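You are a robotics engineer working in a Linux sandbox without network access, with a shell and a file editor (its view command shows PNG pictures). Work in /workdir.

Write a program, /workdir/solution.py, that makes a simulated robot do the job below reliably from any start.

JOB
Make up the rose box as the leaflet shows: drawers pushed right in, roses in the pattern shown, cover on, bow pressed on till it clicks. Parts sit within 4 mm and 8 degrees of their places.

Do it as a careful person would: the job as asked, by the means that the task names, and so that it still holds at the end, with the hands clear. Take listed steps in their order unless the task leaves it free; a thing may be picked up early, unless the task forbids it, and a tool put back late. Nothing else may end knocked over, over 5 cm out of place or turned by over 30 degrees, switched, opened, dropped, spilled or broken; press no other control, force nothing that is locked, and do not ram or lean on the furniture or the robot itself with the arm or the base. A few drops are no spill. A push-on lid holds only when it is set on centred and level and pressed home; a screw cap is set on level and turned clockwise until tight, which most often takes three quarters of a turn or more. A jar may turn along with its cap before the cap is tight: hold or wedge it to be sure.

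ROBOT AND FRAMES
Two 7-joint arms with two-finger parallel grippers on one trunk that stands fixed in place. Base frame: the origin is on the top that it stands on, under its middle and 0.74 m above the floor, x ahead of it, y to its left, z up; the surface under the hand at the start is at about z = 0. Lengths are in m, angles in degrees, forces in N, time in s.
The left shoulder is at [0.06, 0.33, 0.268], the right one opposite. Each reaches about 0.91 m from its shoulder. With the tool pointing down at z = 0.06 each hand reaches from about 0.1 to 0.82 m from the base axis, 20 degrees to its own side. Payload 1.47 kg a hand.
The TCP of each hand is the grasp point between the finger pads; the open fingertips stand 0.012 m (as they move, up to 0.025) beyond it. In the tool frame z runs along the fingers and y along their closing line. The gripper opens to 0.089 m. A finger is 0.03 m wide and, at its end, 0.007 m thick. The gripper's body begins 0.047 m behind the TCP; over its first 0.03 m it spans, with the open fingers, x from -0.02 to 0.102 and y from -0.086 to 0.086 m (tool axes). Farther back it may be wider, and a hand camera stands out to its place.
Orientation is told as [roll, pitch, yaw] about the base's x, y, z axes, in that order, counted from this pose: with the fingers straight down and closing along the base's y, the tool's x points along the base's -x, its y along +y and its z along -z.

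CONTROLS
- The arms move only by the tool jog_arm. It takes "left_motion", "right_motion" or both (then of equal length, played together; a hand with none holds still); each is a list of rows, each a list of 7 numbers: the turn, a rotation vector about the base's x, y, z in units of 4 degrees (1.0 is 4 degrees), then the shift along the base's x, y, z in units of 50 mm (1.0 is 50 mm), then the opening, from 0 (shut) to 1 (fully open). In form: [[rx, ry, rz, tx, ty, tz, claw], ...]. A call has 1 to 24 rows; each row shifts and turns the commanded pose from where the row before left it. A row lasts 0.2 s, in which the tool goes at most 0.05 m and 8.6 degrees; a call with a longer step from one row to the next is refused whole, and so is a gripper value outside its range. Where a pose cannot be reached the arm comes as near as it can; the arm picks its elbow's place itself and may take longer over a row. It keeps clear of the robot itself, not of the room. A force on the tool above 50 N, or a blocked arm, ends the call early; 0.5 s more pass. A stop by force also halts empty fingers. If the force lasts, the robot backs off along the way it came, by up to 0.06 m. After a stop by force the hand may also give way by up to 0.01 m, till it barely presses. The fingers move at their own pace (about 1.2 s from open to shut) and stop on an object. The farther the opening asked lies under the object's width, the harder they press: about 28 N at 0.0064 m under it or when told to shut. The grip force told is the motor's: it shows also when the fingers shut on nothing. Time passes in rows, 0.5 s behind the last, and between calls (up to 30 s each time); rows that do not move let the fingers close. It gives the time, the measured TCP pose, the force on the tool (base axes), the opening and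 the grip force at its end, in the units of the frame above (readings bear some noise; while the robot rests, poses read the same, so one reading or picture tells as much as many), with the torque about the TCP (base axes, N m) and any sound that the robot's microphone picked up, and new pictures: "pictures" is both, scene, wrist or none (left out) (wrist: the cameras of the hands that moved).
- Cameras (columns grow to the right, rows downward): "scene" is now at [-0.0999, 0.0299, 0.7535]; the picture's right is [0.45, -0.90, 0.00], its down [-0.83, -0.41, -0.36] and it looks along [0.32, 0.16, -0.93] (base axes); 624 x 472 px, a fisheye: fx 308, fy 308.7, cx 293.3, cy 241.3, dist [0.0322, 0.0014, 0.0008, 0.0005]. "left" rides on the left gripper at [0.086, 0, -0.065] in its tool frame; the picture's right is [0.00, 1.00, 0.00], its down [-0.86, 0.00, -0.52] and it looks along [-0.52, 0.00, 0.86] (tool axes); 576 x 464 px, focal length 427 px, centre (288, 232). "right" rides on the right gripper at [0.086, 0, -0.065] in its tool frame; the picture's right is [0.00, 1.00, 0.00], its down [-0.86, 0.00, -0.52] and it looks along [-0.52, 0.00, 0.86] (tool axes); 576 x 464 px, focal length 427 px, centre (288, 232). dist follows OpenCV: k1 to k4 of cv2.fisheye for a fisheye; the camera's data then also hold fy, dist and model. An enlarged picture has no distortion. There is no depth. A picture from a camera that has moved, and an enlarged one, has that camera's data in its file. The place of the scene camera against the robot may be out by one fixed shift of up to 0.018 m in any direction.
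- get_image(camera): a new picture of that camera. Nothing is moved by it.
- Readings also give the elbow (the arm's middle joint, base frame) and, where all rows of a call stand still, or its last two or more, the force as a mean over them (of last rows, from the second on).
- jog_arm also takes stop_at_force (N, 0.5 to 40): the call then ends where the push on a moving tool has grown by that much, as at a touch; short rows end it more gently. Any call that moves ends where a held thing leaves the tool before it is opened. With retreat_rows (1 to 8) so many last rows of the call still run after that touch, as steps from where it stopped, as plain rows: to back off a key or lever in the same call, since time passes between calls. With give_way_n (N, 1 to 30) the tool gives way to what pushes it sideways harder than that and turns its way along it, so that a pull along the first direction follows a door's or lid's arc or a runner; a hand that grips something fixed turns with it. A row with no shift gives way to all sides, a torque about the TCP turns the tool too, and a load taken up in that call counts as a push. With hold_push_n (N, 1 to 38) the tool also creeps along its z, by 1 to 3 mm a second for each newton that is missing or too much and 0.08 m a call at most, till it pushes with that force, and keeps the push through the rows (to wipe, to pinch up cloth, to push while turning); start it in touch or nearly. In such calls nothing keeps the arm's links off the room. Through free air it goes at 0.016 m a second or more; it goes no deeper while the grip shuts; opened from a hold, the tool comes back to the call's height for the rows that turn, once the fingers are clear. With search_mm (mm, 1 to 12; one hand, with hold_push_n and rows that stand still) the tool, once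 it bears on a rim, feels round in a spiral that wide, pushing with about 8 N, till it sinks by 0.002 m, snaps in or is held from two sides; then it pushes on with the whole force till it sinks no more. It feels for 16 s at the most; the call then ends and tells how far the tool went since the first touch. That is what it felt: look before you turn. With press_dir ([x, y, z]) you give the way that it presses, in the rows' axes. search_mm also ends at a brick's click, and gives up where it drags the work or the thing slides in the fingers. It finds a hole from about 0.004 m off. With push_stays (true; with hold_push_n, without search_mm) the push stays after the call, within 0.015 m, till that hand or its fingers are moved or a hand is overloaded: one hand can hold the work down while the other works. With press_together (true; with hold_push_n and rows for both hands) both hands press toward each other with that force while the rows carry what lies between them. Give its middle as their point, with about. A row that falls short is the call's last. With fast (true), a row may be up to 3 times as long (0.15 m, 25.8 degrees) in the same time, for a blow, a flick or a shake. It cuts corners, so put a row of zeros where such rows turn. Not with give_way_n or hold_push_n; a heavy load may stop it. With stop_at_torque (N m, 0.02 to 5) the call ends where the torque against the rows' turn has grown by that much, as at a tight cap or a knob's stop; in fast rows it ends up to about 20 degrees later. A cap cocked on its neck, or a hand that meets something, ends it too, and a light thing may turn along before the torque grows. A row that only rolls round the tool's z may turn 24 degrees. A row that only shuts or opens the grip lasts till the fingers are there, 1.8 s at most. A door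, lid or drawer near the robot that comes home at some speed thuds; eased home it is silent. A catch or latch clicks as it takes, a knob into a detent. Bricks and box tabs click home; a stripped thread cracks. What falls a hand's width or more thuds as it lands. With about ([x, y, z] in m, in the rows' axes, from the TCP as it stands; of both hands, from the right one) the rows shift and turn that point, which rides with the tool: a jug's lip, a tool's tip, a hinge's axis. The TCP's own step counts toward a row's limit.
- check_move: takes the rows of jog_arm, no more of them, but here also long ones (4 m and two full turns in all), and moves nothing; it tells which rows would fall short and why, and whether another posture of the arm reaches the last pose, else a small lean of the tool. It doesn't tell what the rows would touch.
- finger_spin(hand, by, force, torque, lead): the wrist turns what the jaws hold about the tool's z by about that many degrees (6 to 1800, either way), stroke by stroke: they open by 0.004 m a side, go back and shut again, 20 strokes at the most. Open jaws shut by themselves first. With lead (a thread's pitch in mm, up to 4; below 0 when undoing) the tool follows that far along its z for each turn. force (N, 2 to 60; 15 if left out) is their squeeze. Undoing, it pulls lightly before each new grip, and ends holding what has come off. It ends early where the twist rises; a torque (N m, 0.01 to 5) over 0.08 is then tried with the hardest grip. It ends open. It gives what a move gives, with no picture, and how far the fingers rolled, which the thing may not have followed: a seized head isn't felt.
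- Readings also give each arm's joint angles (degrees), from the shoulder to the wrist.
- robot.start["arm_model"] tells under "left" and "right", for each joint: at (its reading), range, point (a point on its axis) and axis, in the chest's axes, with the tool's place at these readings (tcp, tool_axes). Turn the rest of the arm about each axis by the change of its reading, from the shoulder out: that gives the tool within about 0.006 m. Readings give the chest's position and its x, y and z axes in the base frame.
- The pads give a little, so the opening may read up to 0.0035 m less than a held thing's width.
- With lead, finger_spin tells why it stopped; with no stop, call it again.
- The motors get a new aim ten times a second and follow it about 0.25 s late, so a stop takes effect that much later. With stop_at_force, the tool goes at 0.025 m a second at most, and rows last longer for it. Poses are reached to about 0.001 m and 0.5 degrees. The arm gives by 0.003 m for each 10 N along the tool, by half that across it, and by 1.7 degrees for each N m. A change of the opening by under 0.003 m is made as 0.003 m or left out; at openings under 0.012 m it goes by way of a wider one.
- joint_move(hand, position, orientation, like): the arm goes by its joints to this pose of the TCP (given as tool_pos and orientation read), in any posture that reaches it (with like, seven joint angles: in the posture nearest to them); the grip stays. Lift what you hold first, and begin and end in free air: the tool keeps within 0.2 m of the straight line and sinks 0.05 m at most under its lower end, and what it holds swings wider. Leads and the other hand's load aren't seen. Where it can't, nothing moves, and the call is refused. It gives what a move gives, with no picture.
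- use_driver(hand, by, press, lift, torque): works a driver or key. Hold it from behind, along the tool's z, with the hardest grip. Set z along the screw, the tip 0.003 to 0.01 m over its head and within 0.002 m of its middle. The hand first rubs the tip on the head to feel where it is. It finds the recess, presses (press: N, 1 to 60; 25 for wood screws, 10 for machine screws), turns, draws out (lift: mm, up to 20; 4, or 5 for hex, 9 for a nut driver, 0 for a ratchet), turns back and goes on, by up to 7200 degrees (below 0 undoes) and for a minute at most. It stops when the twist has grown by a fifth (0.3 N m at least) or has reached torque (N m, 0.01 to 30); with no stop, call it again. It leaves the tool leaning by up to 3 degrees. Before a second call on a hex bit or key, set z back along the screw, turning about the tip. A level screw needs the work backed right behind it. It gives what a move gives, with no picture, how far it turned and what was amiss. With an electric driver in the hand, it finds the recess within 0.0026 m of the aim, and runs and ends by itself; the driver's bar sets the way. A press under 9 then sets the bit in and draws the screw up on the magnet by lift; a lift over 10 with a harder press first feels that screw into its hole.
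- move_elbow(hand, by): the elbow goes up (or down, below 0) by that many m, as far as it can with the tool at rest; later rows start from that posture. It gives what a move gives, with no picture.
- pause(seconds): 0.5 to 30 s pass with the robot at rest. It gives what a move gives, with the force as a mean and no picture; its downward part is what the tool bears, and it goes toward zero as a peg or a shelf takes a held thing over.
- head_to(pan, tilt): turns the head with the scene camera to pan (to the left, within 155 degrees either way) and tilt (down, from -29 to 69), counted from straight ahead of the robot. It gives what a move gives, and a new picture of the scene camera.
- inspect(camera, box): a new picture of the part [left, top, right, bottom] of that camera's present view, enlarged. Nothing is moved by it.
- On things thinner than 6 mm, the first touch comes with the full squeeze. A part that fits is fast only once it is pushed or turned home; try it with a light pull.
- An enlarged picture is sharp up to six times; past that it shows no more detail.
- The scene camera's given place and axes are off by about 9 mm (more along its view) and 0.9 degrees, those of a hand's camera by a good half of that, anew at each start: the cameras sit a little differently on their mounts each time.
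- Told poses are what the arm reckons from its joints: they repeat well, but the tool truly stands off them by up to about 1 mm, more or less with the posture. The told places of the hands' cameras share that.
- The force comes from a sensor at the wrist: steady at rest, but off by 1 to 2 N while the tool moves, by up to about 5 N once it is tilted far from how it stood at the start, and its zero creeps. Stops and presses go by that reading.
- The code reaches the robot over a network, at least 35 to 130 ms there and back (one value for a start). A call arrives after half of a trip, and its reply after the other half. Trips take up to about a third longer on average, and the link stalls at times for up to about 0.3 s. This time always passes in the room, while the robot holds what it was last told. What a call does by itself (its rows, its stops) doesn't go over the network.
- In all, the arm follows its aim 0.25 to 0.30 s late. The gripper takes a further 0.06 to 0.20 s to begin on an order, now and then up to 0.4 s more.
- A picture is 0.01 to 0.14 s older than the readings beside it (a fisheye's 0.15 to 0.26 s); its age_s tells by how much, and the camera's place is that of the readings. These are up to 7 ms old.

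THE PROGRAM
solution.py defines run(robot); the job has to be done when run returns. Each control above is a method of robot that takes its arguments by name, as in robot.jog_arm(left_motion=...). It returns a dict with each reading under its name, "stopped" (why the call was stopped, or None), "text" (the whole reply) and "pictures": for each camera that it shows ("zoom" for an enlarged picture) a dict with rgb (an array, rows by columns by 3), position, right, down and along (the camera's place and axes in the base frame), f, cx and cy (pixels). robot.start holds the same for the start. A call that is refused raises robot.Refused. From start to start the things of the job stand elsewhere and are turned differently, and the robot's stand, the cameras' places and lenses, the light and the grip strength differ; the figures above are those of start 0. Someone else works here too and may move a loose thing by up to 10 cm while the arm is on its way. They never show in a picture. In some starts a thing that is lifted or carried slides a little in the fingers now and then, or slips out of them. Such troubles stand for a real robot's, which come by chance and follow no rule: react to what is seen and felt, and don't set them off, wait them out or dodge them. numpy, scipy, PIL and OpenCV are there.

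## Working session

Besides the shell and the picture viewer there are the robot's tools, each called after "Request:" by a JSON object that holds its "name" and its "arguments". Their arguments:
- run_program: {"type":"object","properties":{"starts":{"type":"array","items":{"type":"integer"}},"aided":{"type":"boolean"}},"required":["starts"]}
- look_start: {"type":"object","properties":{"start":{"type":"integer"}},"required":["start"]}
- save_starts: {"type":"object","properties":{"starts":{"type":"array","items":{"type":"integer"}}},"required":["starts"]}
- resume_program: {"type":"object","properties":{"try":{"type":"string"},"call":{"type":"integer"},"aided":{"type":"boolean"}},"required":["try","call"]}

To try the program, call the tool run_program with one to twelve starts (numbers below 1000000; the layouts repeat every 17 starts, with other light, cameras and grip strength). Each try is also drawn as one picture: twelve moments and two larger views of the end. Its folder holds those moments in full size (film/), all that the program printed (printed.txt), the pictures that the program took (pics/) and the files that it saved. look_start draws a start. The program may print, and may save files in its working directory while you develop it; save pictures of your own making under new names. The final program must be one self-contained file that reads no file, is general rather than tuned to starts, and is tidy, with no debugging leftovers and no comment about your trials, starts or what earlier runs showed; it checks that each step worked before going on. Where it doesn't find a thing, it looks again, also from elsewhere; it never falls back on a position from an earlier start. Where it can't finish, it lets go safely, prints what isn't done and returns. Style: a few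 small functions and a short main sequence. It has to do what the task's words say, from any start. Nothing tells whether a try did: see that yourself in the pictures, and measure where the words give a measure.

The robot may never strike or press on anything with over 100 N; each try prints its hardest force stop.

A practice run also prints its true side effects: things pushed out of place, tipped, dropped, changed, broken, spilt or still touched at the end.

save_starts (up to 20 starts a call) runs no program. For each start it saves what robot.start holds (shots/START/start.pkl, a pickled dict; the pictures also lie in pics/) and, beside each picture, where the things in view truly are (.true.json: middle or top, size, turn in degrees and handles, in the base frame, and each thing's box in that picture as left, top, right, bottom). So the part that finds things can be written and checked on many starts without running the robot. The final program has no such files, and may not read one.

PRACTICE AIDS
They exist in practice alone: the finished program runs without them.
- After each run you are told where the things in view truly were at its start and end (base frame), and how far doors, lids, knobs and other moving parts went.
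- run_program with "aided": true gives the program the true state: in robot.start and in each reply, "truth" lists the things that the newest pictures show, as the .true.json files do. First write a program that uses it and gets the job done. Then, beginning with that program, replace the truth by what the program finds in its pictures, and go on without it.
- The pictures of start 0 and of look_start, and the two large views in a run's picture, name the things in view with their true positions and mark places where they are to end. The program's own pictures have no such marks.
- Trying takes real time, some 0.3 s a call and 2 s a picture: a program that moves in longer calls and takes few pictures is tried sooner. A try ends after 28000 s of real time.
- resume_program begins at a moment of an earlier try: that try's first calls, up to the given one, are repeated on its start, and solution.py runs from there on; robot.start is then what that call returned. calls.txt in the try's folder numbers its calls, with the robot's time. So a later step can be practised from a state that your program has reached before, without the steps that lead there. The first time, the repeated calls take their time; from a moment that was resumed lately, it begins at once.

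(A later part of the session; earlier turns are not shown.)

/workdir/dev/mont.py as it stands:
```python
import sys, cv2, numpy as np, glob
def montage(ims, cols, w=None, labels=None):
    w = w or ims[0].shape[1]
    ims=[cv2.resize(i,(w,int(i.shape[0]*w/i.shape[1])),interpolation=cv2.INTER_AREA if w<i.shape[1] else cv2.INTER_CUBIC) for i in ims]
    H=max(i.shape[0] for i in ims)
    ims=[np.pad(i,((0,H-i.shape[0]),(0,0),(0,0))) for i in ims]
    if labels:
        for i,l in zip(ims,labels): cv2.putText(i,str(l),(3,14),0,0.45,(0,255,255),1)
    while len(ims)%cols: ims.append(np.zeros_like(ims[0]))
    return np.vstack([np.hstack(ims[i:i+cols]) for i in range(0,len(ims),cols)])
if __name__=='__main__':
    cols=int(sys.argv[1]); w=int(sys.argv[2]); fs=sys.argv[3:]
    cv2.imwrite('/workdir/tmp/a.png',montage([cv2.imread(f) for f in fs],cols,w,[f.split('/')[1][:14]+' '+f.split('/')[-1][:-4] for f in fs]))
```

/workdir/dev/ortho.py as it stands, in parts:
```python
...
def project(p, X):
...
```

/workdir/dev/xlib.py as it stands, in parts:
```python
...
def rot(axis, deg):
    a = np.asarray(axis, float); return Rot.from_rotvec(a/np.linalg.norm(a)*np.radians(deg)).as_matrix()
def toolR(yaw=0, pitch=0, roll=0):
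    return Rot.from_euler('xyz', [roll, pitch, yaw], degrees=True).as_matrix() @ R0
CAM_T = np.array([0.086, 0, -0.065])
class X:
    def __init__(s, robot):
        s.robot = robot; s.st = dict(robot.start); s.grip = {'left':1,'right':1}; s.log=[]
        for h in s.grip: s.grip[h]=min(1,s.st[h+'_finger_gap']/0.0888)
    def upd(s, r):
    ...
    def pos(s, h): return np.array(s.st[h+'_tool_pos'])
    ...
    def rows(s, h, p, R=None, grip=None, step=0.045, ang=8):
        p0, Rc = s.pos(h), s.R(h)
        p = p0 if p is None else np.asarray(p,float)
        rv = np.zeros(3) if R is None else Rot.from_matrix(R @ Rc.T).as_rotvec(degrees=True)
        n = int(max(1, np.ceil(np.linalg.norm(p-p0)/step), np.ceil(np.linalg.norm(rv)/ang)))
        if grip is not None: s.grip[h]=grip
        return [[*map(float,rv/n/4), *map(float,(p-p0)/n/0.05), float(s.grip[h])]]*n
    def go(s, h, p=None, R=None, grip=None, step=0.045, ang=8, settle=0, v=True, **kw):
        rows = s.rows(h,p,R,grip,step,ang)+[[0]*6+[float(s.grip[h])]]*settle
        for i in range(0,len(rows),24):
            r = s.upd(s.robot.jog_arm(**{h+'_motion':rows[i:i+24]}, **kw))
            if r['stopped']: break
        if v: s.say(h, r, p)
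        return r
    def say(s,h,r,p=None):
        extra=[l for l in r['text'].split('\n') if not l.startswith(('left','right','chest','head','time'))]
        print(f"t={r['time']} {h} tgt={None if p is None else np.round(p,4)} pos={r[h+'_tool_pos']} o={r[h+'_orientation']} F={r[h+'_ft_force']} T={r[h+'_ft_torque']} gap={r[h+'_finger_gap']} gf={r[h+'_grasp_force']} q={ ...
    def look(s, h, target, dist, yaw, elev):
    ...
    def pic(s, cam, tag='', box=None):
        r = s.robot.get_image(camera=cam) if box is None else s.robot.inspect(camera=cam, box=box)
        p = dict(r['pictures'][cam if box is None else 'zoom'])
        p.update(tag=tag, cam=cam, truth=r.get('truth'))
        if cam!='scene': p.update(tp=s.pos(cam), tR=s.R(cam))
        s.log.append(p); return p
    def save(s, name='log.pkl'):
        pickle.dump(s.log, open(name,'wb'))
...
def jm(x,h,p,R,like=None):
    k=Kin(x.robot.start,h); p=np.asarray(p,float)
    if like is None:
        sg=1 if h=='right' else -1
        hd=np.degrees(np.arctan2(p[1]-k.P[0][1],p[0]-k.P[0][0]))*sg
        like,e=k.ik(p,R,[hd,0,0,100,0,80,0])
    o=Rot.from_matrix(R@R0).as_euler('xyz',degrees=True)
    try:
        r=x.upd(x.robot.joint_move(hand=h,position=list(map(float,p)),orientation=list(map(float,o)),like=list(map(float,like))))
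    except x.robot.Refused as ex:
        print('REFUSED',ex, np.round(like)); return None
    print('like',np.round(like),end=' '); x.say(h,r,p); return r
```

```bash
cd /workdir; cut -c1-290 runs/005_start2/printed.txt | sed 's/ T=[^]]*]//'
```

```text
like [ -19.  -38.   -5.  122.   -3.   97. -158.] t=2.7 right tgt=[ 0.3  -0.45  0.4 ] pos=[0.3003, -0.4498, 0.3998] o=[0.1, 0.0, -45.1] F=[0.1, 0.1, 0.3] gap=0.0888 gf=0.1 q=[-15.9, -38.4, -6.3, 121.6, -3.9, 96.6, -156.2] stop=None []
like [  40.   26.    7.   79.   19.   97. -134.] t=4.5 left tgt=[ 0.3512 -0.097   0.254 ] pos=[0.3506, -0.0982, 0.2532] o=[0.0, 31.2, -0.1] F=[0.2, -0.1, 0.0] gap=0.0888 gf=0.1 q=[38.5, 26.6, 9.3, 78.8, 18.4, 96.5, -134.0] stop=None []
like [ 68.  40.  -1.  55. -12. 113. 156.] t=11.0 left tgt=[ 0.311  -0.1372  0.254 ] pos=[0.3113, -0.1375, 0.2537] o=[0.0, 31.2, -90.1] F=[-0.2, -0.1, -0.4] gap=0.0888 gf=0.0 q=[69.9, 40.8, -4.0, 54.7, -10.3, 113.1, 154.5] stop=None []
like [  55.   -1.    5.  119.    0.   63. -165.] t=18.0 left tgt=[ 0.2826 -0.0686  0.224 ] pos=[0.2824, -0.0685, 0.2242] o=[0.3, 1.0, -45.0] F=[-0.2, 0.1, 0.1] gap=0.0888 gf=0.1 q=[47.8, -1.5, 12.9, 119.0, 0.4, 63.4, -164.4] stop=None []
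like [ 62.   6.   5. 110. -18.  67. 104.] t=24.1 left tgt=[ 0.311  -0.097   0.2293] pos=[0.3105, -0.0967, 0.2293] o=[-0.1, 16.1, -150.1] F=[-0.2, -0.1, -0.3] gap=0.0888 gf=0.1 q=[52.8, 6.2, 14.3, 110.2, -19.0, 67.1, 104.8] stop=None []
like [ 54.   5.   5. 119.  -1.  56. 149.] t=25.8 left tgt=[ 0.311  -0.08    0.1804] pos=[0.3114, -0.0803, 0.1802] o=[-0.2, -0.2, -89.7] F=[0.0, 0.3, 0.0] gap=0.0888 gf=0.2 q=[48.6, 5.1, 10.1, 119.2, -0.8, 55.7, 149.4] stop=None []
t=27.0 left tgt=[ 0.25 -0.05  0.2 ] pos=[0.2496, -0.0495, 0.2001] o=[0.5, 0.2, -90.2] F=[-0.4, -0.1, -0.2] gap=0.0888 gf=0.1 q=[50.6, -7.0, 12.7, 129.2, 1.2, 57.6, 152.4] stop=None []
t=27.9 left tgt=[ 0.2  -0.05  0.15] pos=[0.1996, -0.0505, 0.1504] o=[-0.2, -0.1, -90.0] F=[-0.4, -0.1, 0.2] gap=0.0888 gf=0.1 q=[53.0, -6.4, 16.6, 137.5, 2.7, 48.7, 157.7] stop=None []
t=28.7 left tgt=None pos=[0.1996, -0.0502, 0.1502] o=[-0.2, -0.1, -90.0] F=[0.0, 0.1, -0.1] gap=0.0888 gf=0.1 q=[53.0, -6.4, 16.5, 137.5, 2.8, 48.7, 157.6] stop=None []
t=29.5 left tgt=None pos=[0.1996, -0.0502, 0.1502] o=[-0.2, -0.1, -90.0] F=[-0.3, 0.3, -0.3] gap=0.0888 gf=0.0 q=[53.0, -6.4, 16.5, 137.5, 2.8, 48.7, 157.6] stop=None []
t=30.2 left tgt=[ 0.2  -0.05  0.15] pos=[0.2006, -0.0507, 0.1502] o=[-0.2, -0.1, -90.0] F=[-0.1, 0.1, 0.0] gap=0.0888 gf=0.0 q=[52.9, -6.3, 16.5, 137.4, 2.7, 48.7, 157.5] stop=None []
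t=31.0 left tgt=[ 0.2  -0.05  0.15] pos=[0.2001, -0.0493, 0.1502] o=[0.0, 0.4, -90.1] F=[-0.3, 0.0, -0.3] gap=0.0888 gf=0.2 q=[52.9, -6.3, 16.7, 137.3, 2.3, 49.1, 157.9] stop=None []
t=31.8 left tgt=[ 0.2  -0.05  0.15] pos=[0.1996, -0.0501, 0.1488] o=[0.2, -0.3, -90.1] F=[-0.1, 0.1, -0.3] gap=0.0888 gf=0.1 q=[53.0, -6.5, 16.8, 137.9, 2.4, 48.0, 158.0] stop=None []
t=32.5 left tgt=None pos=[0.1997, -0.0501, 0.149] o=[0.2, -0.3, -90.1] F=[0.0, 0.0, -0.3] gap=0.0888 gf=0.2 q=[53.0, -6.6, 16.7, 137.9, 2.4, 48.0, 158.0] stop=None []
t=33.3 left tgt=None pos=[0.2006, -0.0507, 0.1491] o=[0.2, -0.3, -90.0] F=[-0.1, 0.1, -0.1] gap=0.0888 gf=0.0 q=[52.9, -6.4, 16.7, 137.8, 2.3, 48.0, 157.9] stop=None []
t=34.1 left tgt=None pos=[0.2011, -0.0497, 0.149] o=[0.2, -0.3, -90.0] F=[-0.1, -0.1, -0.1] gap=0.0888 gf=0.0 q=[52.9, -6.6, 16.6, 137.9, 2.4, 48.0, 157.8] stop=None []
t=34.8 left tgt=None pos=[0.2011, -0.0498, 0.1491] o=[0.2, -0.3, -90.1] F=[-0.4, -0.1, -0.2] gap=0.0888 gf=0.0 q=[52.9, -6.6, 16.6, 137.9, 2.4, 48.0, 157.8] stop=None []
t=35.6 left tgt=None pos=[0.1997, -0.0502, 0.149] o=[0.2, -0.3, -90.1] F=[-0.1, 0.0, -0.2] gap=0.0888 gf=0.1 q=[52.9, -6.6, 16.8, 137.9, 2.4, 48.0, 158.0] stop=None []
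t=36.4 left tgt=None pos=[0.1998, -0.0502, 0.149] o=[0.2, -0.3, -90.1] F=[-0.1, -0.1, 0.0] gap=0.0888 gf=0.1 q=[52.9, -6.6, 16.8, 137.9, 2.4, 48.0, 158.0] stop=None []
t=37.5 left tgt=[ 0.15 -0.05  0.15] pos=[0.1497, -0.0495, 0.1504] o=[0.0, 0.3, -90.1] F=[0.2, 0.1, 0.1] gap=0.0888 gf=0.1 q=[61.7, -9.1, 14.9, 140.2, 3.1, 49.0, 164.3] stop=None []
t=42.2 left tgt=[ 0.15 -0.05  0.  ] pos=[0.15, -0.0501, 0.0121] o=[-0.1, 0.3, -90.0] F=[-0.4, -0.2, 0.8] gap=0.0888 gf=0.6 q=[61.3, 12.1, 14.3, 145.3, -7.5, 23.5, 172.1] stop=stopped in row 12 (left hand): the force on the tool changed by as much as was asked; the comm
t=46.0 left tgt=[ 0.15 -0.05  0.  ] pos=[0.1501, -0.0497, 0.0207] o=[-0.1, 0.3, -90.0] F=[0.1, 0.5, 0.6] gap=0.0621 gf=0.5 q=[60.8, 10.5, 14.9, 145.4, -6.4, 24.9, 171.3] stop=stopped in row 9 (left hand): the force on the tool changed by as much as was asked; the comm
t=49.5 left tgt=[ 0.15 -0.05  0.  ] pos=[0.1507, -0.0497, 0.024] o=[0.0, 0.2, -90.0] F=[-0.2, 0.6, 0.8] gap=0.04 gf=0.4 q=[60.6, 9.8, 15.2, 145.4, -6.0, 25.5, 171.0] stop=stopped in row 8 (left hand): the force on the tool changed by as much as was asked; the comman
t=52.9 left tgt=[ 0.15 -0.05  0.  ] pos=[0.1504, -0.0501, 0.025] o=[-0.1, 0.3, -90.0] F=[-0.2, 0.1, 0.9] gap=0.0221 gf=0.0 q=[60.6, 9.7, 15.3, 145.2, -5.9, 25.8, 171.0] stop=stopped in row 7 (left hand): the force on the tool changed by as much as was asked; the comma
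t=56.3 left tgt=[ 0.15 -0.05  0.  ] pos=[0.1506, -0.05, 0.0248] o=[-0.1, 0.3, -90.0] F=[-0.3, 0.5, 0.5] gap=0.006 gf=0.0 q=[60.5, 9.8, 15.3, 145.3, -5.9, 25.8, 171.0] stop=stopped in row 7 (left hand): the force on the tool changed by as much as was asked; the comman
t=59.8 left tgt=[ 0.15 -0.05  0.  ] pos=[0.1499, -0.05, 0.0243] o=[-0.1, 0.3, -90.0] F=[0.2, 0.5, 0.6] gap=0.0 gf=22.7 q=[60.5, 9.9, 15.4, 145.2, -6.1, 25.7, 171.2] stop=stopped in row 8 (left hand): the force on the tool changed by as much as was asked; the commanded
t=61.3 left tgt=[ 0.15 -0.05  0.2 ] pos=[0.1495, -0.0502, 0.1999] o=[-0.1, -0.1, -89.7] F=[-0.2, 0.0, -0.3] gap=0.0623 gf=0.0 q=[58.5, -13.9, 17.3, 135.7, 5.0, 57.7, 162.9] stop=None []
```

```bash
cd /workdir; cat > dev/cal0.py <<'EOF'
import sys; sys.path.insert(0,'dev')
import pickle,cv2,numpy as np
from ortho import *; from mont import montage
from scipy.optimize import least_squares
from scipy.spatial.transform import Rotation as Rot
np.set_printoptions(precision=4,suppress=True,linewidth=150)
GRID=np.array([[x,y,0] for y in (.05,0,-.05) for x in (-.075,-.025,.025,.075)])
def Rz(a): return Rot.from_euler('z',a).as_matrix()
def holes(p,b,yaw):
    g=cv2.GaussianBlur(p['rgb'][...,1].astype(np.float32),(0,0),1)
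    uv=project(p,GRID@Rz(yaw).T+b); out=[]
    for u,v in uv:
        u,v=int(u),int(v)
        if not(22<u<554 and 22<v<442): out.append([np.nan]*2); continue
        w=g[v-20:v+21,u-20:u+21]; lo=w.min(); med=np.median(w)
        m=(w<(lo+med)/2).astype(np.uint8); n,lab,st,c=cv2.connectedComponentsWithStats(m)
        k=lab[np.unravel_index(w.argmin(),w.shape)]
        wt=np.clip((med*0.7+lo*0.3-w)/(0.4*(med-lo)),0,1)*cv2.dilate((lab==k).astype(np.uint8),np.ones((3,3)))
        yy,xx=np.mgrid[:41,:41]
        out.append([u-20+(wt*xx).sum()/wt.sum(),v-20+(wt*yy).sum()/wt.sum()] if st[k,4]<400 else [np.nan]*2)
    return np.array(out)
def fix(p,c):
    R=np.array([p['right'],p['down'],p['along']]).T
    q=dict(p); q['position']=p['position']+R@c[:3]; R2=R@Rot.from_rotvec(c[3:6]).as_matrix()
    q['right'],q['down'],q['along']=R2.T
    if len(c)>6: q['f']=p['f']*(1+c[6])
    return q
def calib(P,b,yaw,nf=6,zfree=True):
    U=[holes(p,b,yaw) for p in P]
    def res(v):
        X=GRID@Rz(v[3]).T+[v[0],v[1],v[2] if zfree else 0.072]
        return np.concatenate([np.nan_to_num(project(fix(p,v[4:]),X)-u).ravel() for p,u in zip(P,U)])
    s=least_squares(res,np.r_[b,yaw,np.zeros(nf)],x_scale=0.01)
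    return s.x,s.fun.reshape(len(P),12,2),U
if __name__=='__main__':
    L=pickle.load(open('runs/005_start2/log.pkl','rb')); P=[p for p in L if p['tag']=='cal']
    for nf in (6,7):
        v,r,U=calib(P,np.array([0.311,-0.097,0.072]),np.radians(-89),nf)
        print(v[:3],np.degrees(v[3]),v[4:7]*1000,np.degrees(v[7:10]),v[10:]); print(r.mean(1).T, r.std(1).T)
    for p in P: print(p['tR'].T@(p['position']-p['tp']), p['tR'].T@p['along'], p['f'])
    ims=[p['rgb'][...,::-1].copy() for p in L]
    for im,u in zip(ims,U):
        for a in u:
            if np.isfinite(a[0]): cv2.circle(im,(int(a[0]),int(a[1])),10,(0,255,255),1)
    cv2.imwrite('tmp/a.png',montage(ims,4,430))
EOF
python3 dev/cal0.py
```

```text
[ 0.311  -0.0967  0.0715] -88.8278281946504 [ 2.3838 -4.2503  1.3544] [ 0.063   0.3594 -0.4228] []
[[ 0.5516 -0.0156 -0.6306 -0.2272  0.3253]
 [-0.1241  0.3171 -0.033  -0.397   0.2322]] [[0.3841 0.3425 0.2427 0.2877 0.2198]
 [0.3934 0.1759 0.1778 0.3843 0.1845]]
[ 0.311  -0.0967  0.0714] -88.81977174705477 [ 2.3837 -4.3977 -1.3268] [ 0.0342  0.3552 -0.4303] [0.0112]
[[ 0.5672 -0.0216 -0.6426 -0.2322  0.3326]
 [-0.1099  0.3119 -0.0268 -0.3816  0.1961]] [[0.2878 0.3184 0.2414 0.2898 0.2348]
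 [0.3241 0.2046 0.2123 0.3766 0.1962]]
[ 0.0859  0.0002 -0.0654] [-0.5167 -0.0001  0.8562] 427.1
[ 0.0864  0.     -0.0646] [-0.5168 -0.0022  0.8561] 427.1
[ 0.0863  0.0008 -0.0645] [-0.5162 -0.0016  0.8565] 427.1
[ 0.0868  0.0002 -0.0646] [-0.5187 -0.0024  0.855 ] 427.1
[ 0.0866  0.0002 -0.0644] [-0.5166 -0.0021  0.8562] 427.1
```

View /workdir/tmp/a.png

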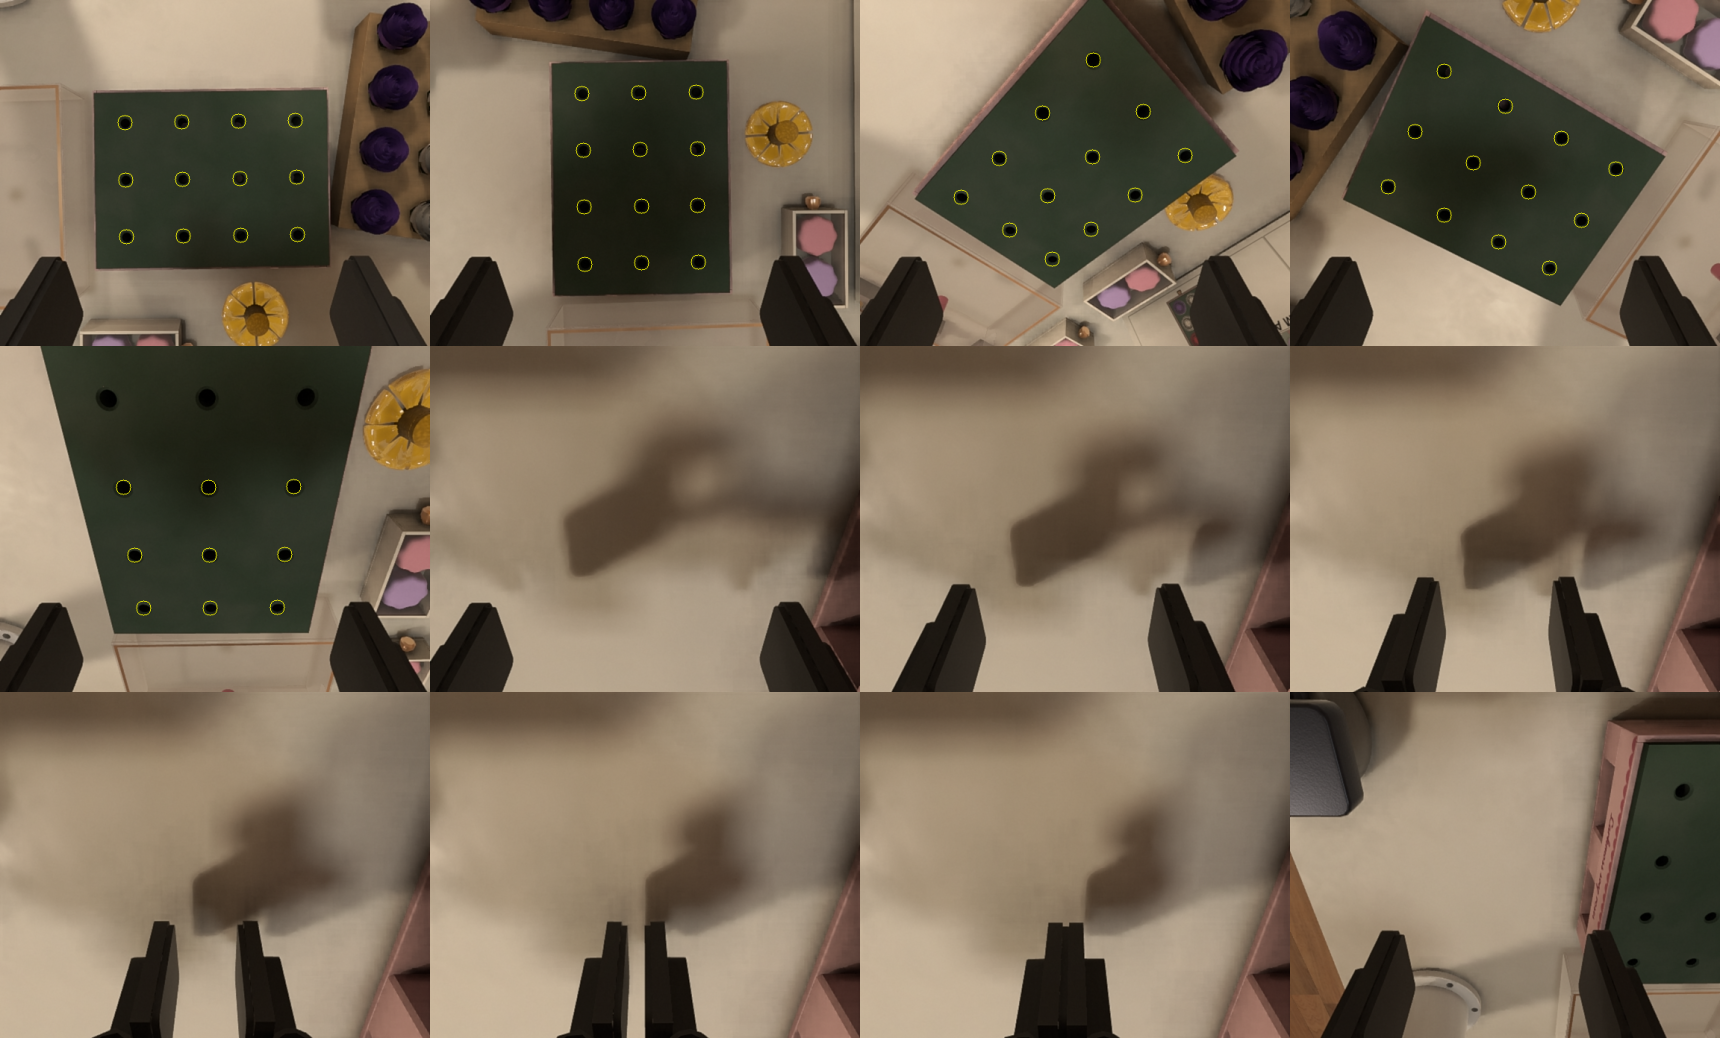

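```bash
cd /workdir; python3 - <<'EOF'
s=open('dev/xlib.py').read()
s=s.replace("s.log=[]\n","s.log=[]; s.cmd={}\n")
s=s.replace("p0, Rc = s.pos(h), s.R(h)\n","p0, Rc = s.cmd.get(h,(s.pos(h), s.R(h)))\n")
s=s.replace("        if grip is not None: s.grip[h]=grip\n","        if grip is not None: s.grip[h]=grip\n        s.cmd[h]=(p,Rc if R is None else R)\n")
s=s.replace("            if r['stopped']: break\n","            if r['stopped'] or 'hold_push_n' in kw or 'give_way_n' in kw: s.cmd.pop(h,None); break\n")
s=s.replace("""extra=[l for l in r['text'].split('\\n') if not l.startswith(('left','right','chest','head','time'))]""","""extra=[l[:230].replace("; the commanded pose now lies on the row's line, as far along as the tool got",'').replace('the force on the tool changed by as much as was asked','FORCE') for l in r['text'].split('\\n') if not l.startswith(('left','right','chest','head','time'))]""")
s=s.replace(""" tgt={None if p is None else np.round(p,4)}""","").replace(""" q={r[h+'_joint angles']} stop={r['stopped']} {extra}""",""" {extra or ''}""")
s=s.replace("    print('like',np.round(like),end=' '); x.say(h,r,p); return r","    x.cmd[h]=(p,R)\n    if np.linalg.norm(x.pos(h)-p)>0.003: x.say(h,r,p)\n    return r")
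s+='''
def tr(x,name,near=None,cam='scene'):
    t=x.robot.get_image(camera=cam)['truth']; t=[a for a in t if name in a['name']]
    if near is not None and t: t=[min(t,key=lambda a:np.linalg.norm(np.array(a['centre'][:2])-near[:2]))]
    for a in t: print('   TRUTH',a['name'],a['centre'],a['yaw'],a['tilt'],a['foot_top_z'])
    return t
def Rz(d): return rot([0,0,1],d)
def jlook(x,h,target,dist,yaw,elev):
    R = toolR(yaw, elev-59.0)
    d = rot([0,0,1],yaw) @ np.array([np.cos(np.radians(elev)),0,-np.sin(np.radians(elev))])
    return jm(x,h,np.asarray(target)-d*dist-R@CAM_T,R)
'''
open('dev/xlib.py','w').write(s)
EOF
cat > dev/e4.py <<'EOF'
def run(robot):
    x = X(robot)
    b = np.array([0.311,-0.0967,0]); yaw=-88.83
    jm(x,'right',[0.3,-0.45,0.40],toolR(-45))
    h='left'
    for k,(rp,hole,zg) in enumerate((([0.342,0.054],[-0.075,0.05,0],0.070),([0.351,0.111],[-0.025,0.05,0],0.062))):
        print('--- rose',k)
        jm(x,h,[*rp,0.16],toolR(-9))
        x.go(h,[*rp,0.12],grip=0.6,settle=2,v=False)
        x.go(h,[*rp,zg],step=0.01,stop_at_force=4)
        x.pic(h,'pre')
        x.go(h,grip=0.3,settle=2)
        x.pic(h,'grip')
        x.go(h,[*rp,zg+0.01],step=0.002,settle=2)
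        x.go(h,[*rp,0.18],settle=3)
        x.pic(h,'held')
        tr(x,'rose',np.array(rp),h)
        if k==0:
            x.go(h,[0.33,0.0,0.25],toolR(-9),v=False)
            R=toolR(90,-59)
            jm(x,'right',np.array([0.33,0.0,0.235])-np.array([0,0.2,0])-R@CAM_T,R)
            x.pic('right','side'); x.pic('right','sidez',[188,132,388,332])
            jm(x,'right',[0.3,-0.45,0.40],toolR(-45))
        q=b+Rz(yaw)@hole
        x.go(h,q+[0,0,0.17],toolR(yaw+90),v=False)
        x.go(h,q+[0,0,zg+0.075],settle=1); x.pic(h,'over')
        x.go(h,q+[0,0,zg+0.02],step=0.004,stop_at_force=3)
        x.pic(h,'in'); tr(x,'soap rose',q,h)
        x.go(h,grip=0.5,settle=1)
        x.go(h,q+[0,0,0.2],v=False); x.pic(h,'out'); tr(x,'soap rose',q,h); tr(x,'box',q,h)
    x.save()
EOF
cat dev/xlib.py dev/e4.py > solution.py
```

```text
(no output)
```

Request:
{"name": "run_program", "arguments": {"starts": [2], "aided": true}}

```text
start 2: the program ran to its end; ended at 51 s after 48 calls; force stops 0; side effects: none; picture: runs/006_start2/film.png
truly, at the start (base frame, m): rose box middle [0.311, -0.097, 0.037], turned -89.0 degrees; soap drawer middle [0.493, -0.175, 0.015], turned -180.0 degrees; soap drawer middle [0.528, -0.34, 0.015], turned -178.0 degrees; soap rose middle [0.467, 0.242, 0.031], turned -55.0 degrees; soap rose middle [0.351, 0.111, 0.038], turned -99.0 degrees; soap rose middle [0.342, 0.054, 0.038], turned -99.0 degrees; soap rose middle [0.302, 0.177, 0.038], turned -99.0 degrees; soap rose middle [0.293, 0.12, 0.038], turned -99.0 degrees; soap rose middle [0.285, 0.062, 0.038], turned -99.0 degrees; soap rose middle [0.379, 0.269, 0.031], turned 111.0 degrees; soap rose middle [0.236, 0.128, 0.038], turned -99.0 degrees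; soap rose middle [0.227, 0.071, 0.038], turned -99.0 degrees; soap rose middle [0.187, 0.194, 0.038], turned -99.0 degrees; soap rose middle [0.179, 0.137, 0.038], turned -99.0 degrees; soap rose middle [0.17, 0.08, 0.038], turned -99.0 degrees; clear cover middle [0.329, -0.316, 0.037], turned 2.0 degrees
truly, at the end (base frame, m): rose box middle [0.311, -0.093, 0.037], turned -88.0 degrees; soap drawer middle [0.493, -0.175, 0.015], turned -180.0 degrees; soap drawer middle [0.528, -0.34, 0.015], turned -178.0 degrees; soap rose middle [0.467, 0.242, 0.031], turned -55.0 degrees; soap rose middle [0.36, -0.067, 0.078], turned -88.0 degrees; soap rose middle [0.358, -0.016, 0.078], turned -76.0 degrees; soap rose middle [0.302, 0.178, 0.038], turned -99.0 degrees; soap rose middle [0.293, 0.12, 0.038], turned -99.0 degrees; soap rose middle [0.285, 0.063, 0.038], turned -99.0 degrees; soap rose middle [0.379, 0.269, 0.031], turned 111.0 degrees; soap rose middle [0.236, 0.129, 0.038], turned -99.0 degrees; soap rose middle [0.227, 0.072, 0.038], turned -99.0 degrees; soap rose middle [0.187, 0.195, 0.038], turned -99.0 degrees; soap rose middle [0.178, 0.137, 0.038], turned -99.0 degrees; soap rose middle [0.17, 0.08, 0.038], turned -99.0 degrees; clear cover middle [0.329, -0.316, 0.037], turned 2.0 degrees
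--- rose 0
t=7.8 left pos=[0.342, 0.0531, 0.078] o=[0.3, 0.1, -9.1] F=[-0.3, 0.0, 0.0] T=[0.0, -0.04, 0.0] gap=0.0529 gf=0.0 ['stopped in row 5 (left hand): FORCE']
t=10.1 left pos=[0.3419, 0.0544, 0.0787] o=[0.2, 0.1, -9.1] F=[-0.2, 0.0, 0.2] T=[0.0, -0.01, 0.0] gap=0.0313 gf=10.2 
t=11.6 left pos=[0.342, 0.0546, 0.0806] o=[0.2, 0.1, -9.1] F=[0.0, -0.2, -0.2] T=[0.03, 0.0, 0.0] gap=0.0313 gf=10.5 
t=13.3 left pos=[0.3418, 0.0547, 0.1802] o=[0.2, 0.1, -9.1] F=[-0.2, -0.2, -0.1] T=[0.03, -0.03, 0.0] gap=0.0313 gf=10.5 
   TRUTH soap rose [0.342, 0.055, 0.14] -99.0 1 [0.108, 0.171]
t=26.8 left pos=[0.3591, -0.02, 0.1452] o=[-0.3, -0.2, 1.3] F=[-0.1, -0.2, -0.1] T=[0.04, -0.02, 0.0] gap=0.0313 gf=11.0 
t=29.1 left pos=[0.3596, -0.0204, 0.1182] o=[-0.2, -0.1, 1.3] F=[-0.1, 0.2, -0.3] T=[-0.03, -0.01, 0.0] gap=0.0313 gf=10.7 ['stopped in row 9 (left hand): FORCE']
   TRUTH soap rose [0.359, -0.021, 0.078] -88.0 0 [0.047, 0.11]
t=30.6 left pos=[0.3597, -0.0205, 0.1183] o=[-0.2, -0.1, 1.3] F=[-0.2, 0.2, -0.1] T=[-0.04, -0.01, 0.0] gap=0.0444 gf=0.0 
   TRUTH soap rose [0.36, -0.021, 0.078] -88.0 0 [0.047, 0.11]
   TRUTH rose box [0.311, -0.097, 0.037] -89.0 0 [0.0, 0.074]
--- rose 1
t=37.2 left pos=[0.3509, 0.1111, 0.0619] o=[0.1, 0.0, -9.0] F=[-0.3, 0.0, 0.2] T=[0.0, -0.03, 0.01] gap=0.0536 gf=0.0 
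t=39.0 left pos=[0.3513, 0.1109, 0.0623] o=[0.0, -0.1, -9.0] F=[-0.2, -0.1, 1.5] T=[0.0, -0.02, 0.0] gap=0.0313 gf=10.0 
t=41.0 left pos=[0.3509, 0.1114, 0.0715] o=[0.0, -0.1, -9.0] F=[-0.1, 0.2, -0.5] T=[-0.03, -0.01, -0.01] gap=0.0313 gf=10.2 
t=42.8 left pos=[0.3509, 0.1107, 0.1796] o=[0.1, -0.1, -9.0] F=[-0.1, -0.2, -0.3] T=[0.03, -0.01, 0.0] gap=0.0313 gf=9.7 
   TRUTH soap rose [0.35, 0.111, 0.155] -99.0 0 [0.124, 0.187]
t=45.4 left pos=[0.3604, -0.0709, 0.1362] o=[0.1, 0.0, 0.9] F=[-0.3, 0.0, -0.4] T=[0.01, -0.04, 0.0] gap=0.0313 gf=10.9 
t=48.2 left pos=[0.3605, -0.0702, 0.1018] o=[0.1, 0.0, 0.9] F=[0.2, 0.0, -0.3] T=[0.03, -0.05, 0.0] gap=0.0313 gf=10.0 ['stopped in row 11 (left hand): FORCE']
   TRUTH soap rose [0.36, -0.071, 0.079] -89.0 0 [0.048, 0.11]
t=49.7 left pos=[0.3604, -0.0703, 0.1024] o=[0.1, 0.0, 0.9] F=[-0.1, 0.0, -0.2] T=[0.0, -0.01, 0.0] gap=0.0439 gf=0.0 
   TRUTH soap rose [0.36, -0.067, 0.078] -88.0 0 [0.047, 0.11]
   TRUTH rose box [0.311, -0.093, 0.037] -88.0 0 [0.0, 0.074]
```

```bash
cd /workdir; cat > dev/lm.py <<'EOF'
import sys; sys.path.insert(0,'/workdir/dev')
import pickle,cv2,glob
from mont import montage
d=glob.glob(f'/workdir/runs/{sys.argv[1]}*')[0]; L=pickle.load(open(d+'/log.pkl','rb'))
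idx=[int(a) for a in sys.argv[4:]] or range(len(L))
cv2.imwrite('/workdir/tmp/a.png',montage([L[i]['rgb'][...,::-1].copy() for i in idx],int(sys.argv[2]),int(sys.argv[3]),[f"{i} {L[i]['tag']}" for i in idx]))
EOF
python3 dev/lm.py 006 4 430 0 1 2 3 4 5 6 7 10 11 12 13; head -30 runs/006*/printed.txt
```

```text
--- rose 0
t=7.8 left pos=[0.342, 0.0531, 0.078] o=[0.3, 0.1, -9.1] F=[-0.3, 0.0, 0.0] T=[0.0, -0.04, 0.0] gap=0.0529 gf=0.0 ['stopped in row 5 (left hand): FORCE']
t=10.1 left pos=[0.3419, 0.0544, 0.0787] o=[0.2, 0.1, -9.1] F=[-0.2, 0.0, 0.2] T=[0.0, -0.01, 0.0] gap=0.0313 gf=10.2 
t=11.6 left pos=[0.342, 0.0546, 0.0806] o=[0.2, 0.1, -9.1] F=[0.0, -0.2, -0.2] T=[0.03, 0.0, 0.0] gap=0.0313 gf=10.5 
t=13.3 left pos=[0.3418, 0.0547, 0.1802] o=[0.2, 0.1, -9.1] F=[-0.2, -0.2, -0.1] T=[0.03, -0.03, 0.0] gap=0.0313 gf=10.5 
   TRUTH soap rose [0.342, 0.055, 0.14] -99.0 1 [0.108, 0.171]
t=26.8 left pos=[0.3591, -0.02, 0.1452] o=[-0.3, -0.2, 1.3] F=[-0.1, -0.2, -0.1] T=[0.04, -0.02, 0.0] gap=0.0313 gf=11.0 
t=29.1 left pos=[0.3596, -0.0204, 0.1182] o=[-0.2, -0.1, 1.3] F=[-0.1, 0.2, -0.3] T=[-0.03, -0.01, 0.0] gap=0.0313 gf=10.7 ['stopped in row 9 (left hand): FORCE']
   TRUTH soap rose [0.359, -0.021, 0.078] -88.0 0 [0.047, 0.11]
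t=30.6 left pos=[0.3597, -0.0205, 0.1183] o=[-0.2, -0.1, 1.3] F=[-0.2, 0.2, -0.1] T=[-0.04, -0.01, 0.0] gap=0.0444 gf=0.0 
   TRUTH soap rose [0.36, -0.021, 0.078] -88.0 0 [0.047, 0.11]
   TRUTH rose box [0.311, -0.097, 0.037] -89.0 0 [0.0, 0.074]
--- rose 1
t=37.2 left pos=[0.3509, 0.1111, 0.0619] o=[0.1, 0.0, -9.0] F=[-0.3, 0.0, 0.2] T=[0.0, -0.03, 0.01] gap=0.0536 gf=0.0 
t=39.0 left pos=[0.3513, 0.1109, 0.0623] o=[0.0, -0.1, -9.0] F=[-0.2, -0.1, 1.5] T=[0.0, -0.02, 0.0] gap=0.0313 gf=10.0 
t=41.0 left pos=[0.3509, 0.1114, 0.0715] o=[0.0, -0.1, -9.0] F=[-0.1, 0.2, -0.5] T=[-0.03, -0.01, -0.01] gap=0.0313 gf=10.2 
t=42.8 left pos=[0.3509, 0.1107, 0.1796] o=[0.1, -0.1, -9.0] F=[-0.1, -0.2, -0.3] T=[0.03, -0.01, 0.0] gap=0.0313 gf=9.7 
   TRUTH soap rose [0.35, 0.111, 0.155] -99.0 0 [0.124, 0.187]
t=45.4 left pos=[0.3604, -0.0709, 0.1362] o=[0.1, 0.0, 0.9] F=[-0.3, 0.0, -0.4] T=[0.01, -0.04, 0.0] gap=0.0313 gf=10.9 
t=48.2 left pos=[0.3605, -0.0702, 0.1018] o=[0.1, 0.0, 0.9] F=[0.2, 0.0, -0.3] T=[0.03, -0.05, 0.0] gap=0.0313 gf=10.0 ['stopped in row 11 (left hand): FORCE']
   TRUTH soap rose [0.36, -0.071, 0.079] -89.0 0 [0.048, 0.11]
t=49.7 left pos=[0.3604, -0.0703, 0.1024] o=[0.1, 0.0, 0.9] F=[-0.1, 0.0, -0.2] T=[0.0, -0.01, 0.0] gap=0.0439 gf=0.0 
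   TRUTH soap rose [0.36, -0.067, 0.078] -88.0 0 [0.047, 0.11]
   TRUTH rose box [0.311, -0.093, 0.037] -88.0 0 [0.0, 0.074]
```

View /workdir/tmp/a.png

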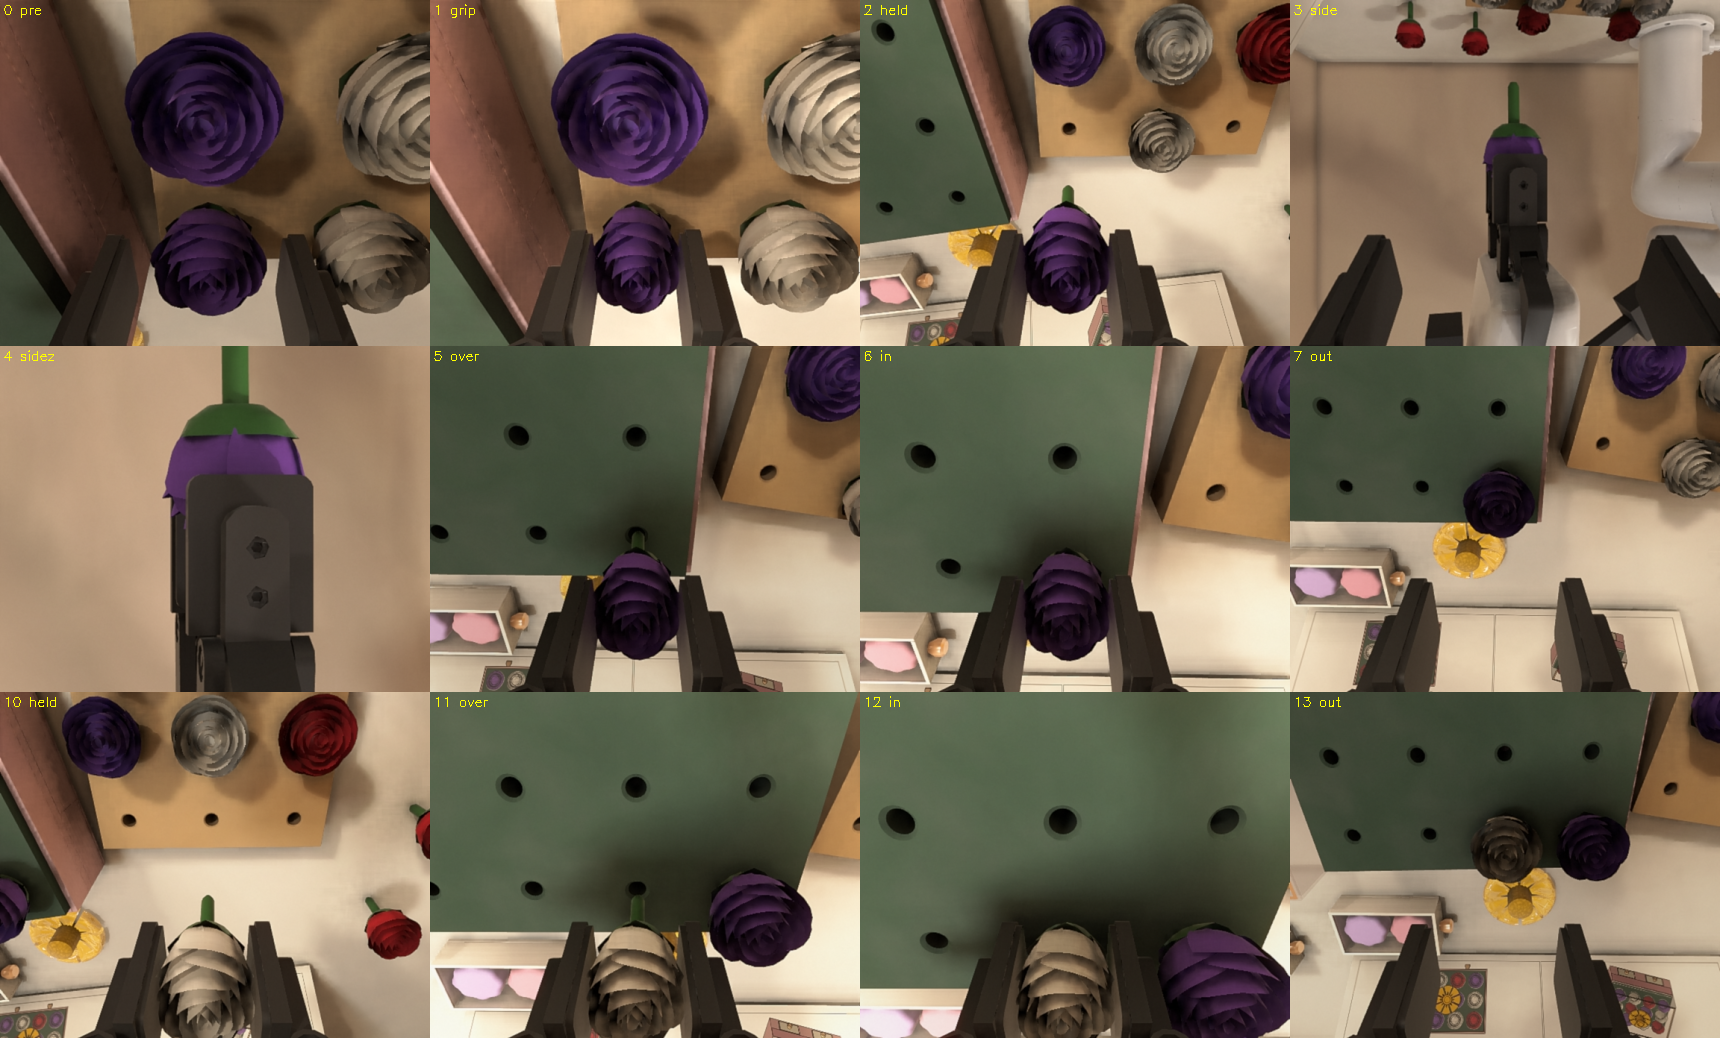

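```bash
cd /workdir; cat > dev/meas0.py <<'EOF'
import sys; sys.path.insert(0,'dev')
from cal0 import *
L=pickle.load(open('runs/003_start0/log.pkl','rb'))
v,r,U=calib([L[0],L[1],L[2]],np.array([0.251,-0.096,0.072]),np.radians(9))
print(v[:3],np.degrees(v[3]),v[4:7]*1000,np.degrees(v[7:10]),r.std())
def plane(p,o,ex,ey,w,h,res=0.00025,tick=0.01):
    a=np.arange(w[0],w[1],res); b=np.arange(h[1],h[0],-res)
    X=o+a[None,:,None]*ex+b[:,None,None]*ey
    uv=np.nan_to_num(project(p,X),nan=-10).astype(np.float32)
    im=cv2.remap(p['rgb'][...,::-1].copy(),uv[...,0],uv[...,1],cv2.INTER_CUBIC)
    for i in range(-30,31):
        for j in range(-30,31):
            c=(int(round((i*tick-w[0])/res)),int(round((h[1]-j*tick)/res))); cv2.circle(im,c,3 if i==0 or j==0 else 1,(0,255,255),-1)
    return im
R=Rz(v[3]); o=np.array([v[0],v[1],0])
a=plane(fix(L[2],v[4:]),o-R[:,1]*0.081,R[:,0],R[:,2],(-0.115,0.115),(-0.01,0.09))
b=plane(fix(L[0],v[4:]),o+[0,0,0.074],R[:,0],R[:,1],(-0.115,0.115),(-0.09,0.0))
Rd=Rz(np.radians(-175+90))
c=plane(fix(L[7],v[4:]),np.array([0.429,-0.133,0.029]),Rd[:,0],Rd[:,1],(-0.065,0.065),(-0.04,0.04))
d=plane(fix(L[8],v[4:]),np.array([0.438,0.062,0.03]),R[:,0],R[:,1],(-0.05,0.05),(-0.04,0.04))
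e=plane(fix(L[4],v[4:]),np.array([0.302,-0.296,0.074]),Rz(-0.017)[:,0],Rz(-0.017)[:,1],(-0.115,0.115),(-0.09,0.02))
H=lambda i,w: i[:,:w]
cv2.imwrite('tmp/a.png',np.hstack([np.vstack([H(a,918),H(b,918)])[:758],np.vstack([H(np.hstack([c,d]),918),H(e,918)])[:758]]))
EOF
python3 dev/meas0.py
```

```text
[ 0.2515 -0.0958  0.0737] 9.539849426043055 [-1.169   3.5059 -0.0974] [-0.7472  0.0304 -0.6975] 0.28873430027134644
```

View /workdir/tmp/a.png

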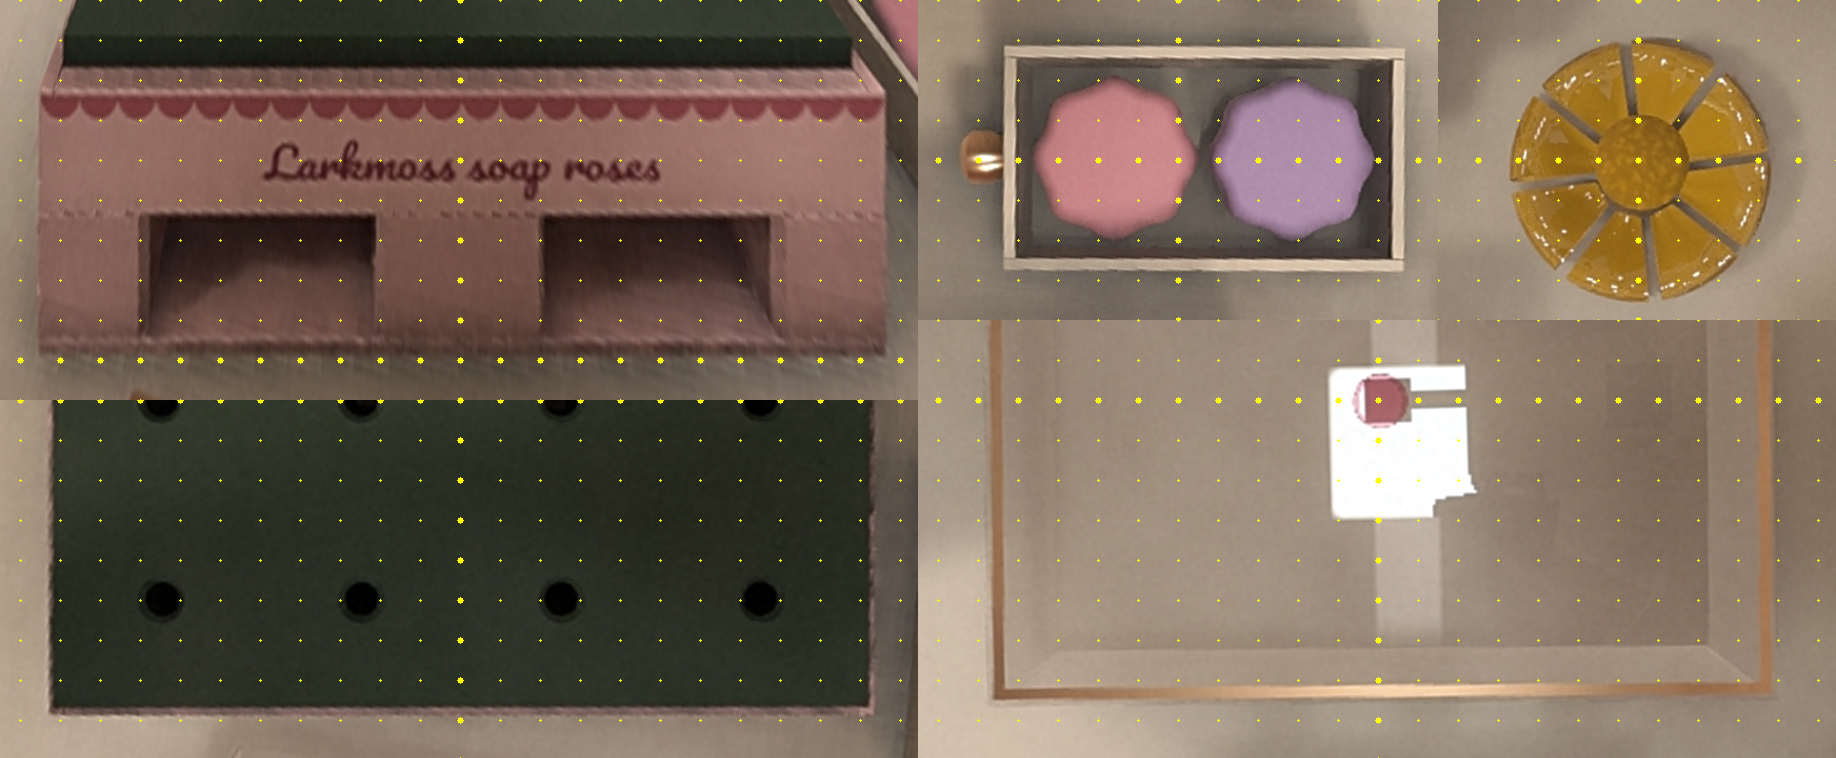

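```bash
cd /workdir; cat > dev/e5.py <<'EOF'
def run(robot):
    x = X(robot)
    b = np.array([0.311,-0.0967,0]); yaw=-88.83
    B=lambda u,v,z: b+Rz(yaw)@[u,v,z]
    jm(x,'left',[0.33,0.33,0.4],toolR(20))
    h='right'
    for d,dy,u in (([0.493,-0.175,0],-180,0.05),([0.528,-0.34,0],-178,-0.05)):
        g=np.array(d)+Rz(dy)@[0,-0.0435+0.017,0]
        jm(x,h,g+[0,0,0.15],toolR(dy+90))
        x.go(h,g+[0,0,0.08],grip=0.8,settle=1,v=False)
        x.go(h,g+[0,0,0.033],step=0.01,stop_at_force=4)
        x.go(h,grip=0.5,settle=2)
        x.go(h,g+[0,0,0.14],settle=3); x.pic(h,'held'); tr(x,'drawer',g,h)
        x.go(h,B(u,-0.081-0.09,0.14),toolR(yaw+90))
        x.go(h,B(u,-0.081-0.09,0.033+0.004),settle=2); x.pic(h,'pre'); tr(x,'drawer',B(u,-0.15,0),h)
        x.go(h,B(u,-0.081-0.07,0.037),step=0.004,stop_at_force=3); tr(x,'box',b,h)
        x.go(h,B(u,-0.081-0.024,0.037),step=0.004,stop_at_force=3); tr(x,'box',b,h)
        x.pic(h,'in')
        x.go(h,grip=0.75,settle=1,v=False)
        x.go(h,x.pos(h)+[0,0,0.05],v=False)
        x.go(h,B(u,-0.081-0.08,0.09),grip=0,settle=2,v=False)
        x.go(h,B(u,-0.081-0.08,0.034),v=False); x.pic(h,'push')
        x.go(h,B(u,-0.081-0.040,0.034),step=0.004,stop_at_force=3); tr(x,'box',b,h); tr(x,'drawer',B(u,-0.05,0),h)
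        for k in range(7):
            x.go(h,B(u,-0.081-0.037+0.003*k,0.034),step=0.002,settle=3)
        tr(x,'box',b,h); t=tr(x,'drawer',B(u,-0.05,0),h)
        x.go(h,B(u,-0.081-0.06,0.034),v=False)
        x.go(h,B(u,-0.081-0.06,0.17),grip=1,v=False); x.pic(h,'done')
        t=tr(x,'box',b,h)[0]; b=np.array([*t['centre'][:2],0]); yaw=t['yaw']
    x.save()
EOF
cat dev/xlib.py dev/e5.py > solution.py
```

```text
(no output)
```

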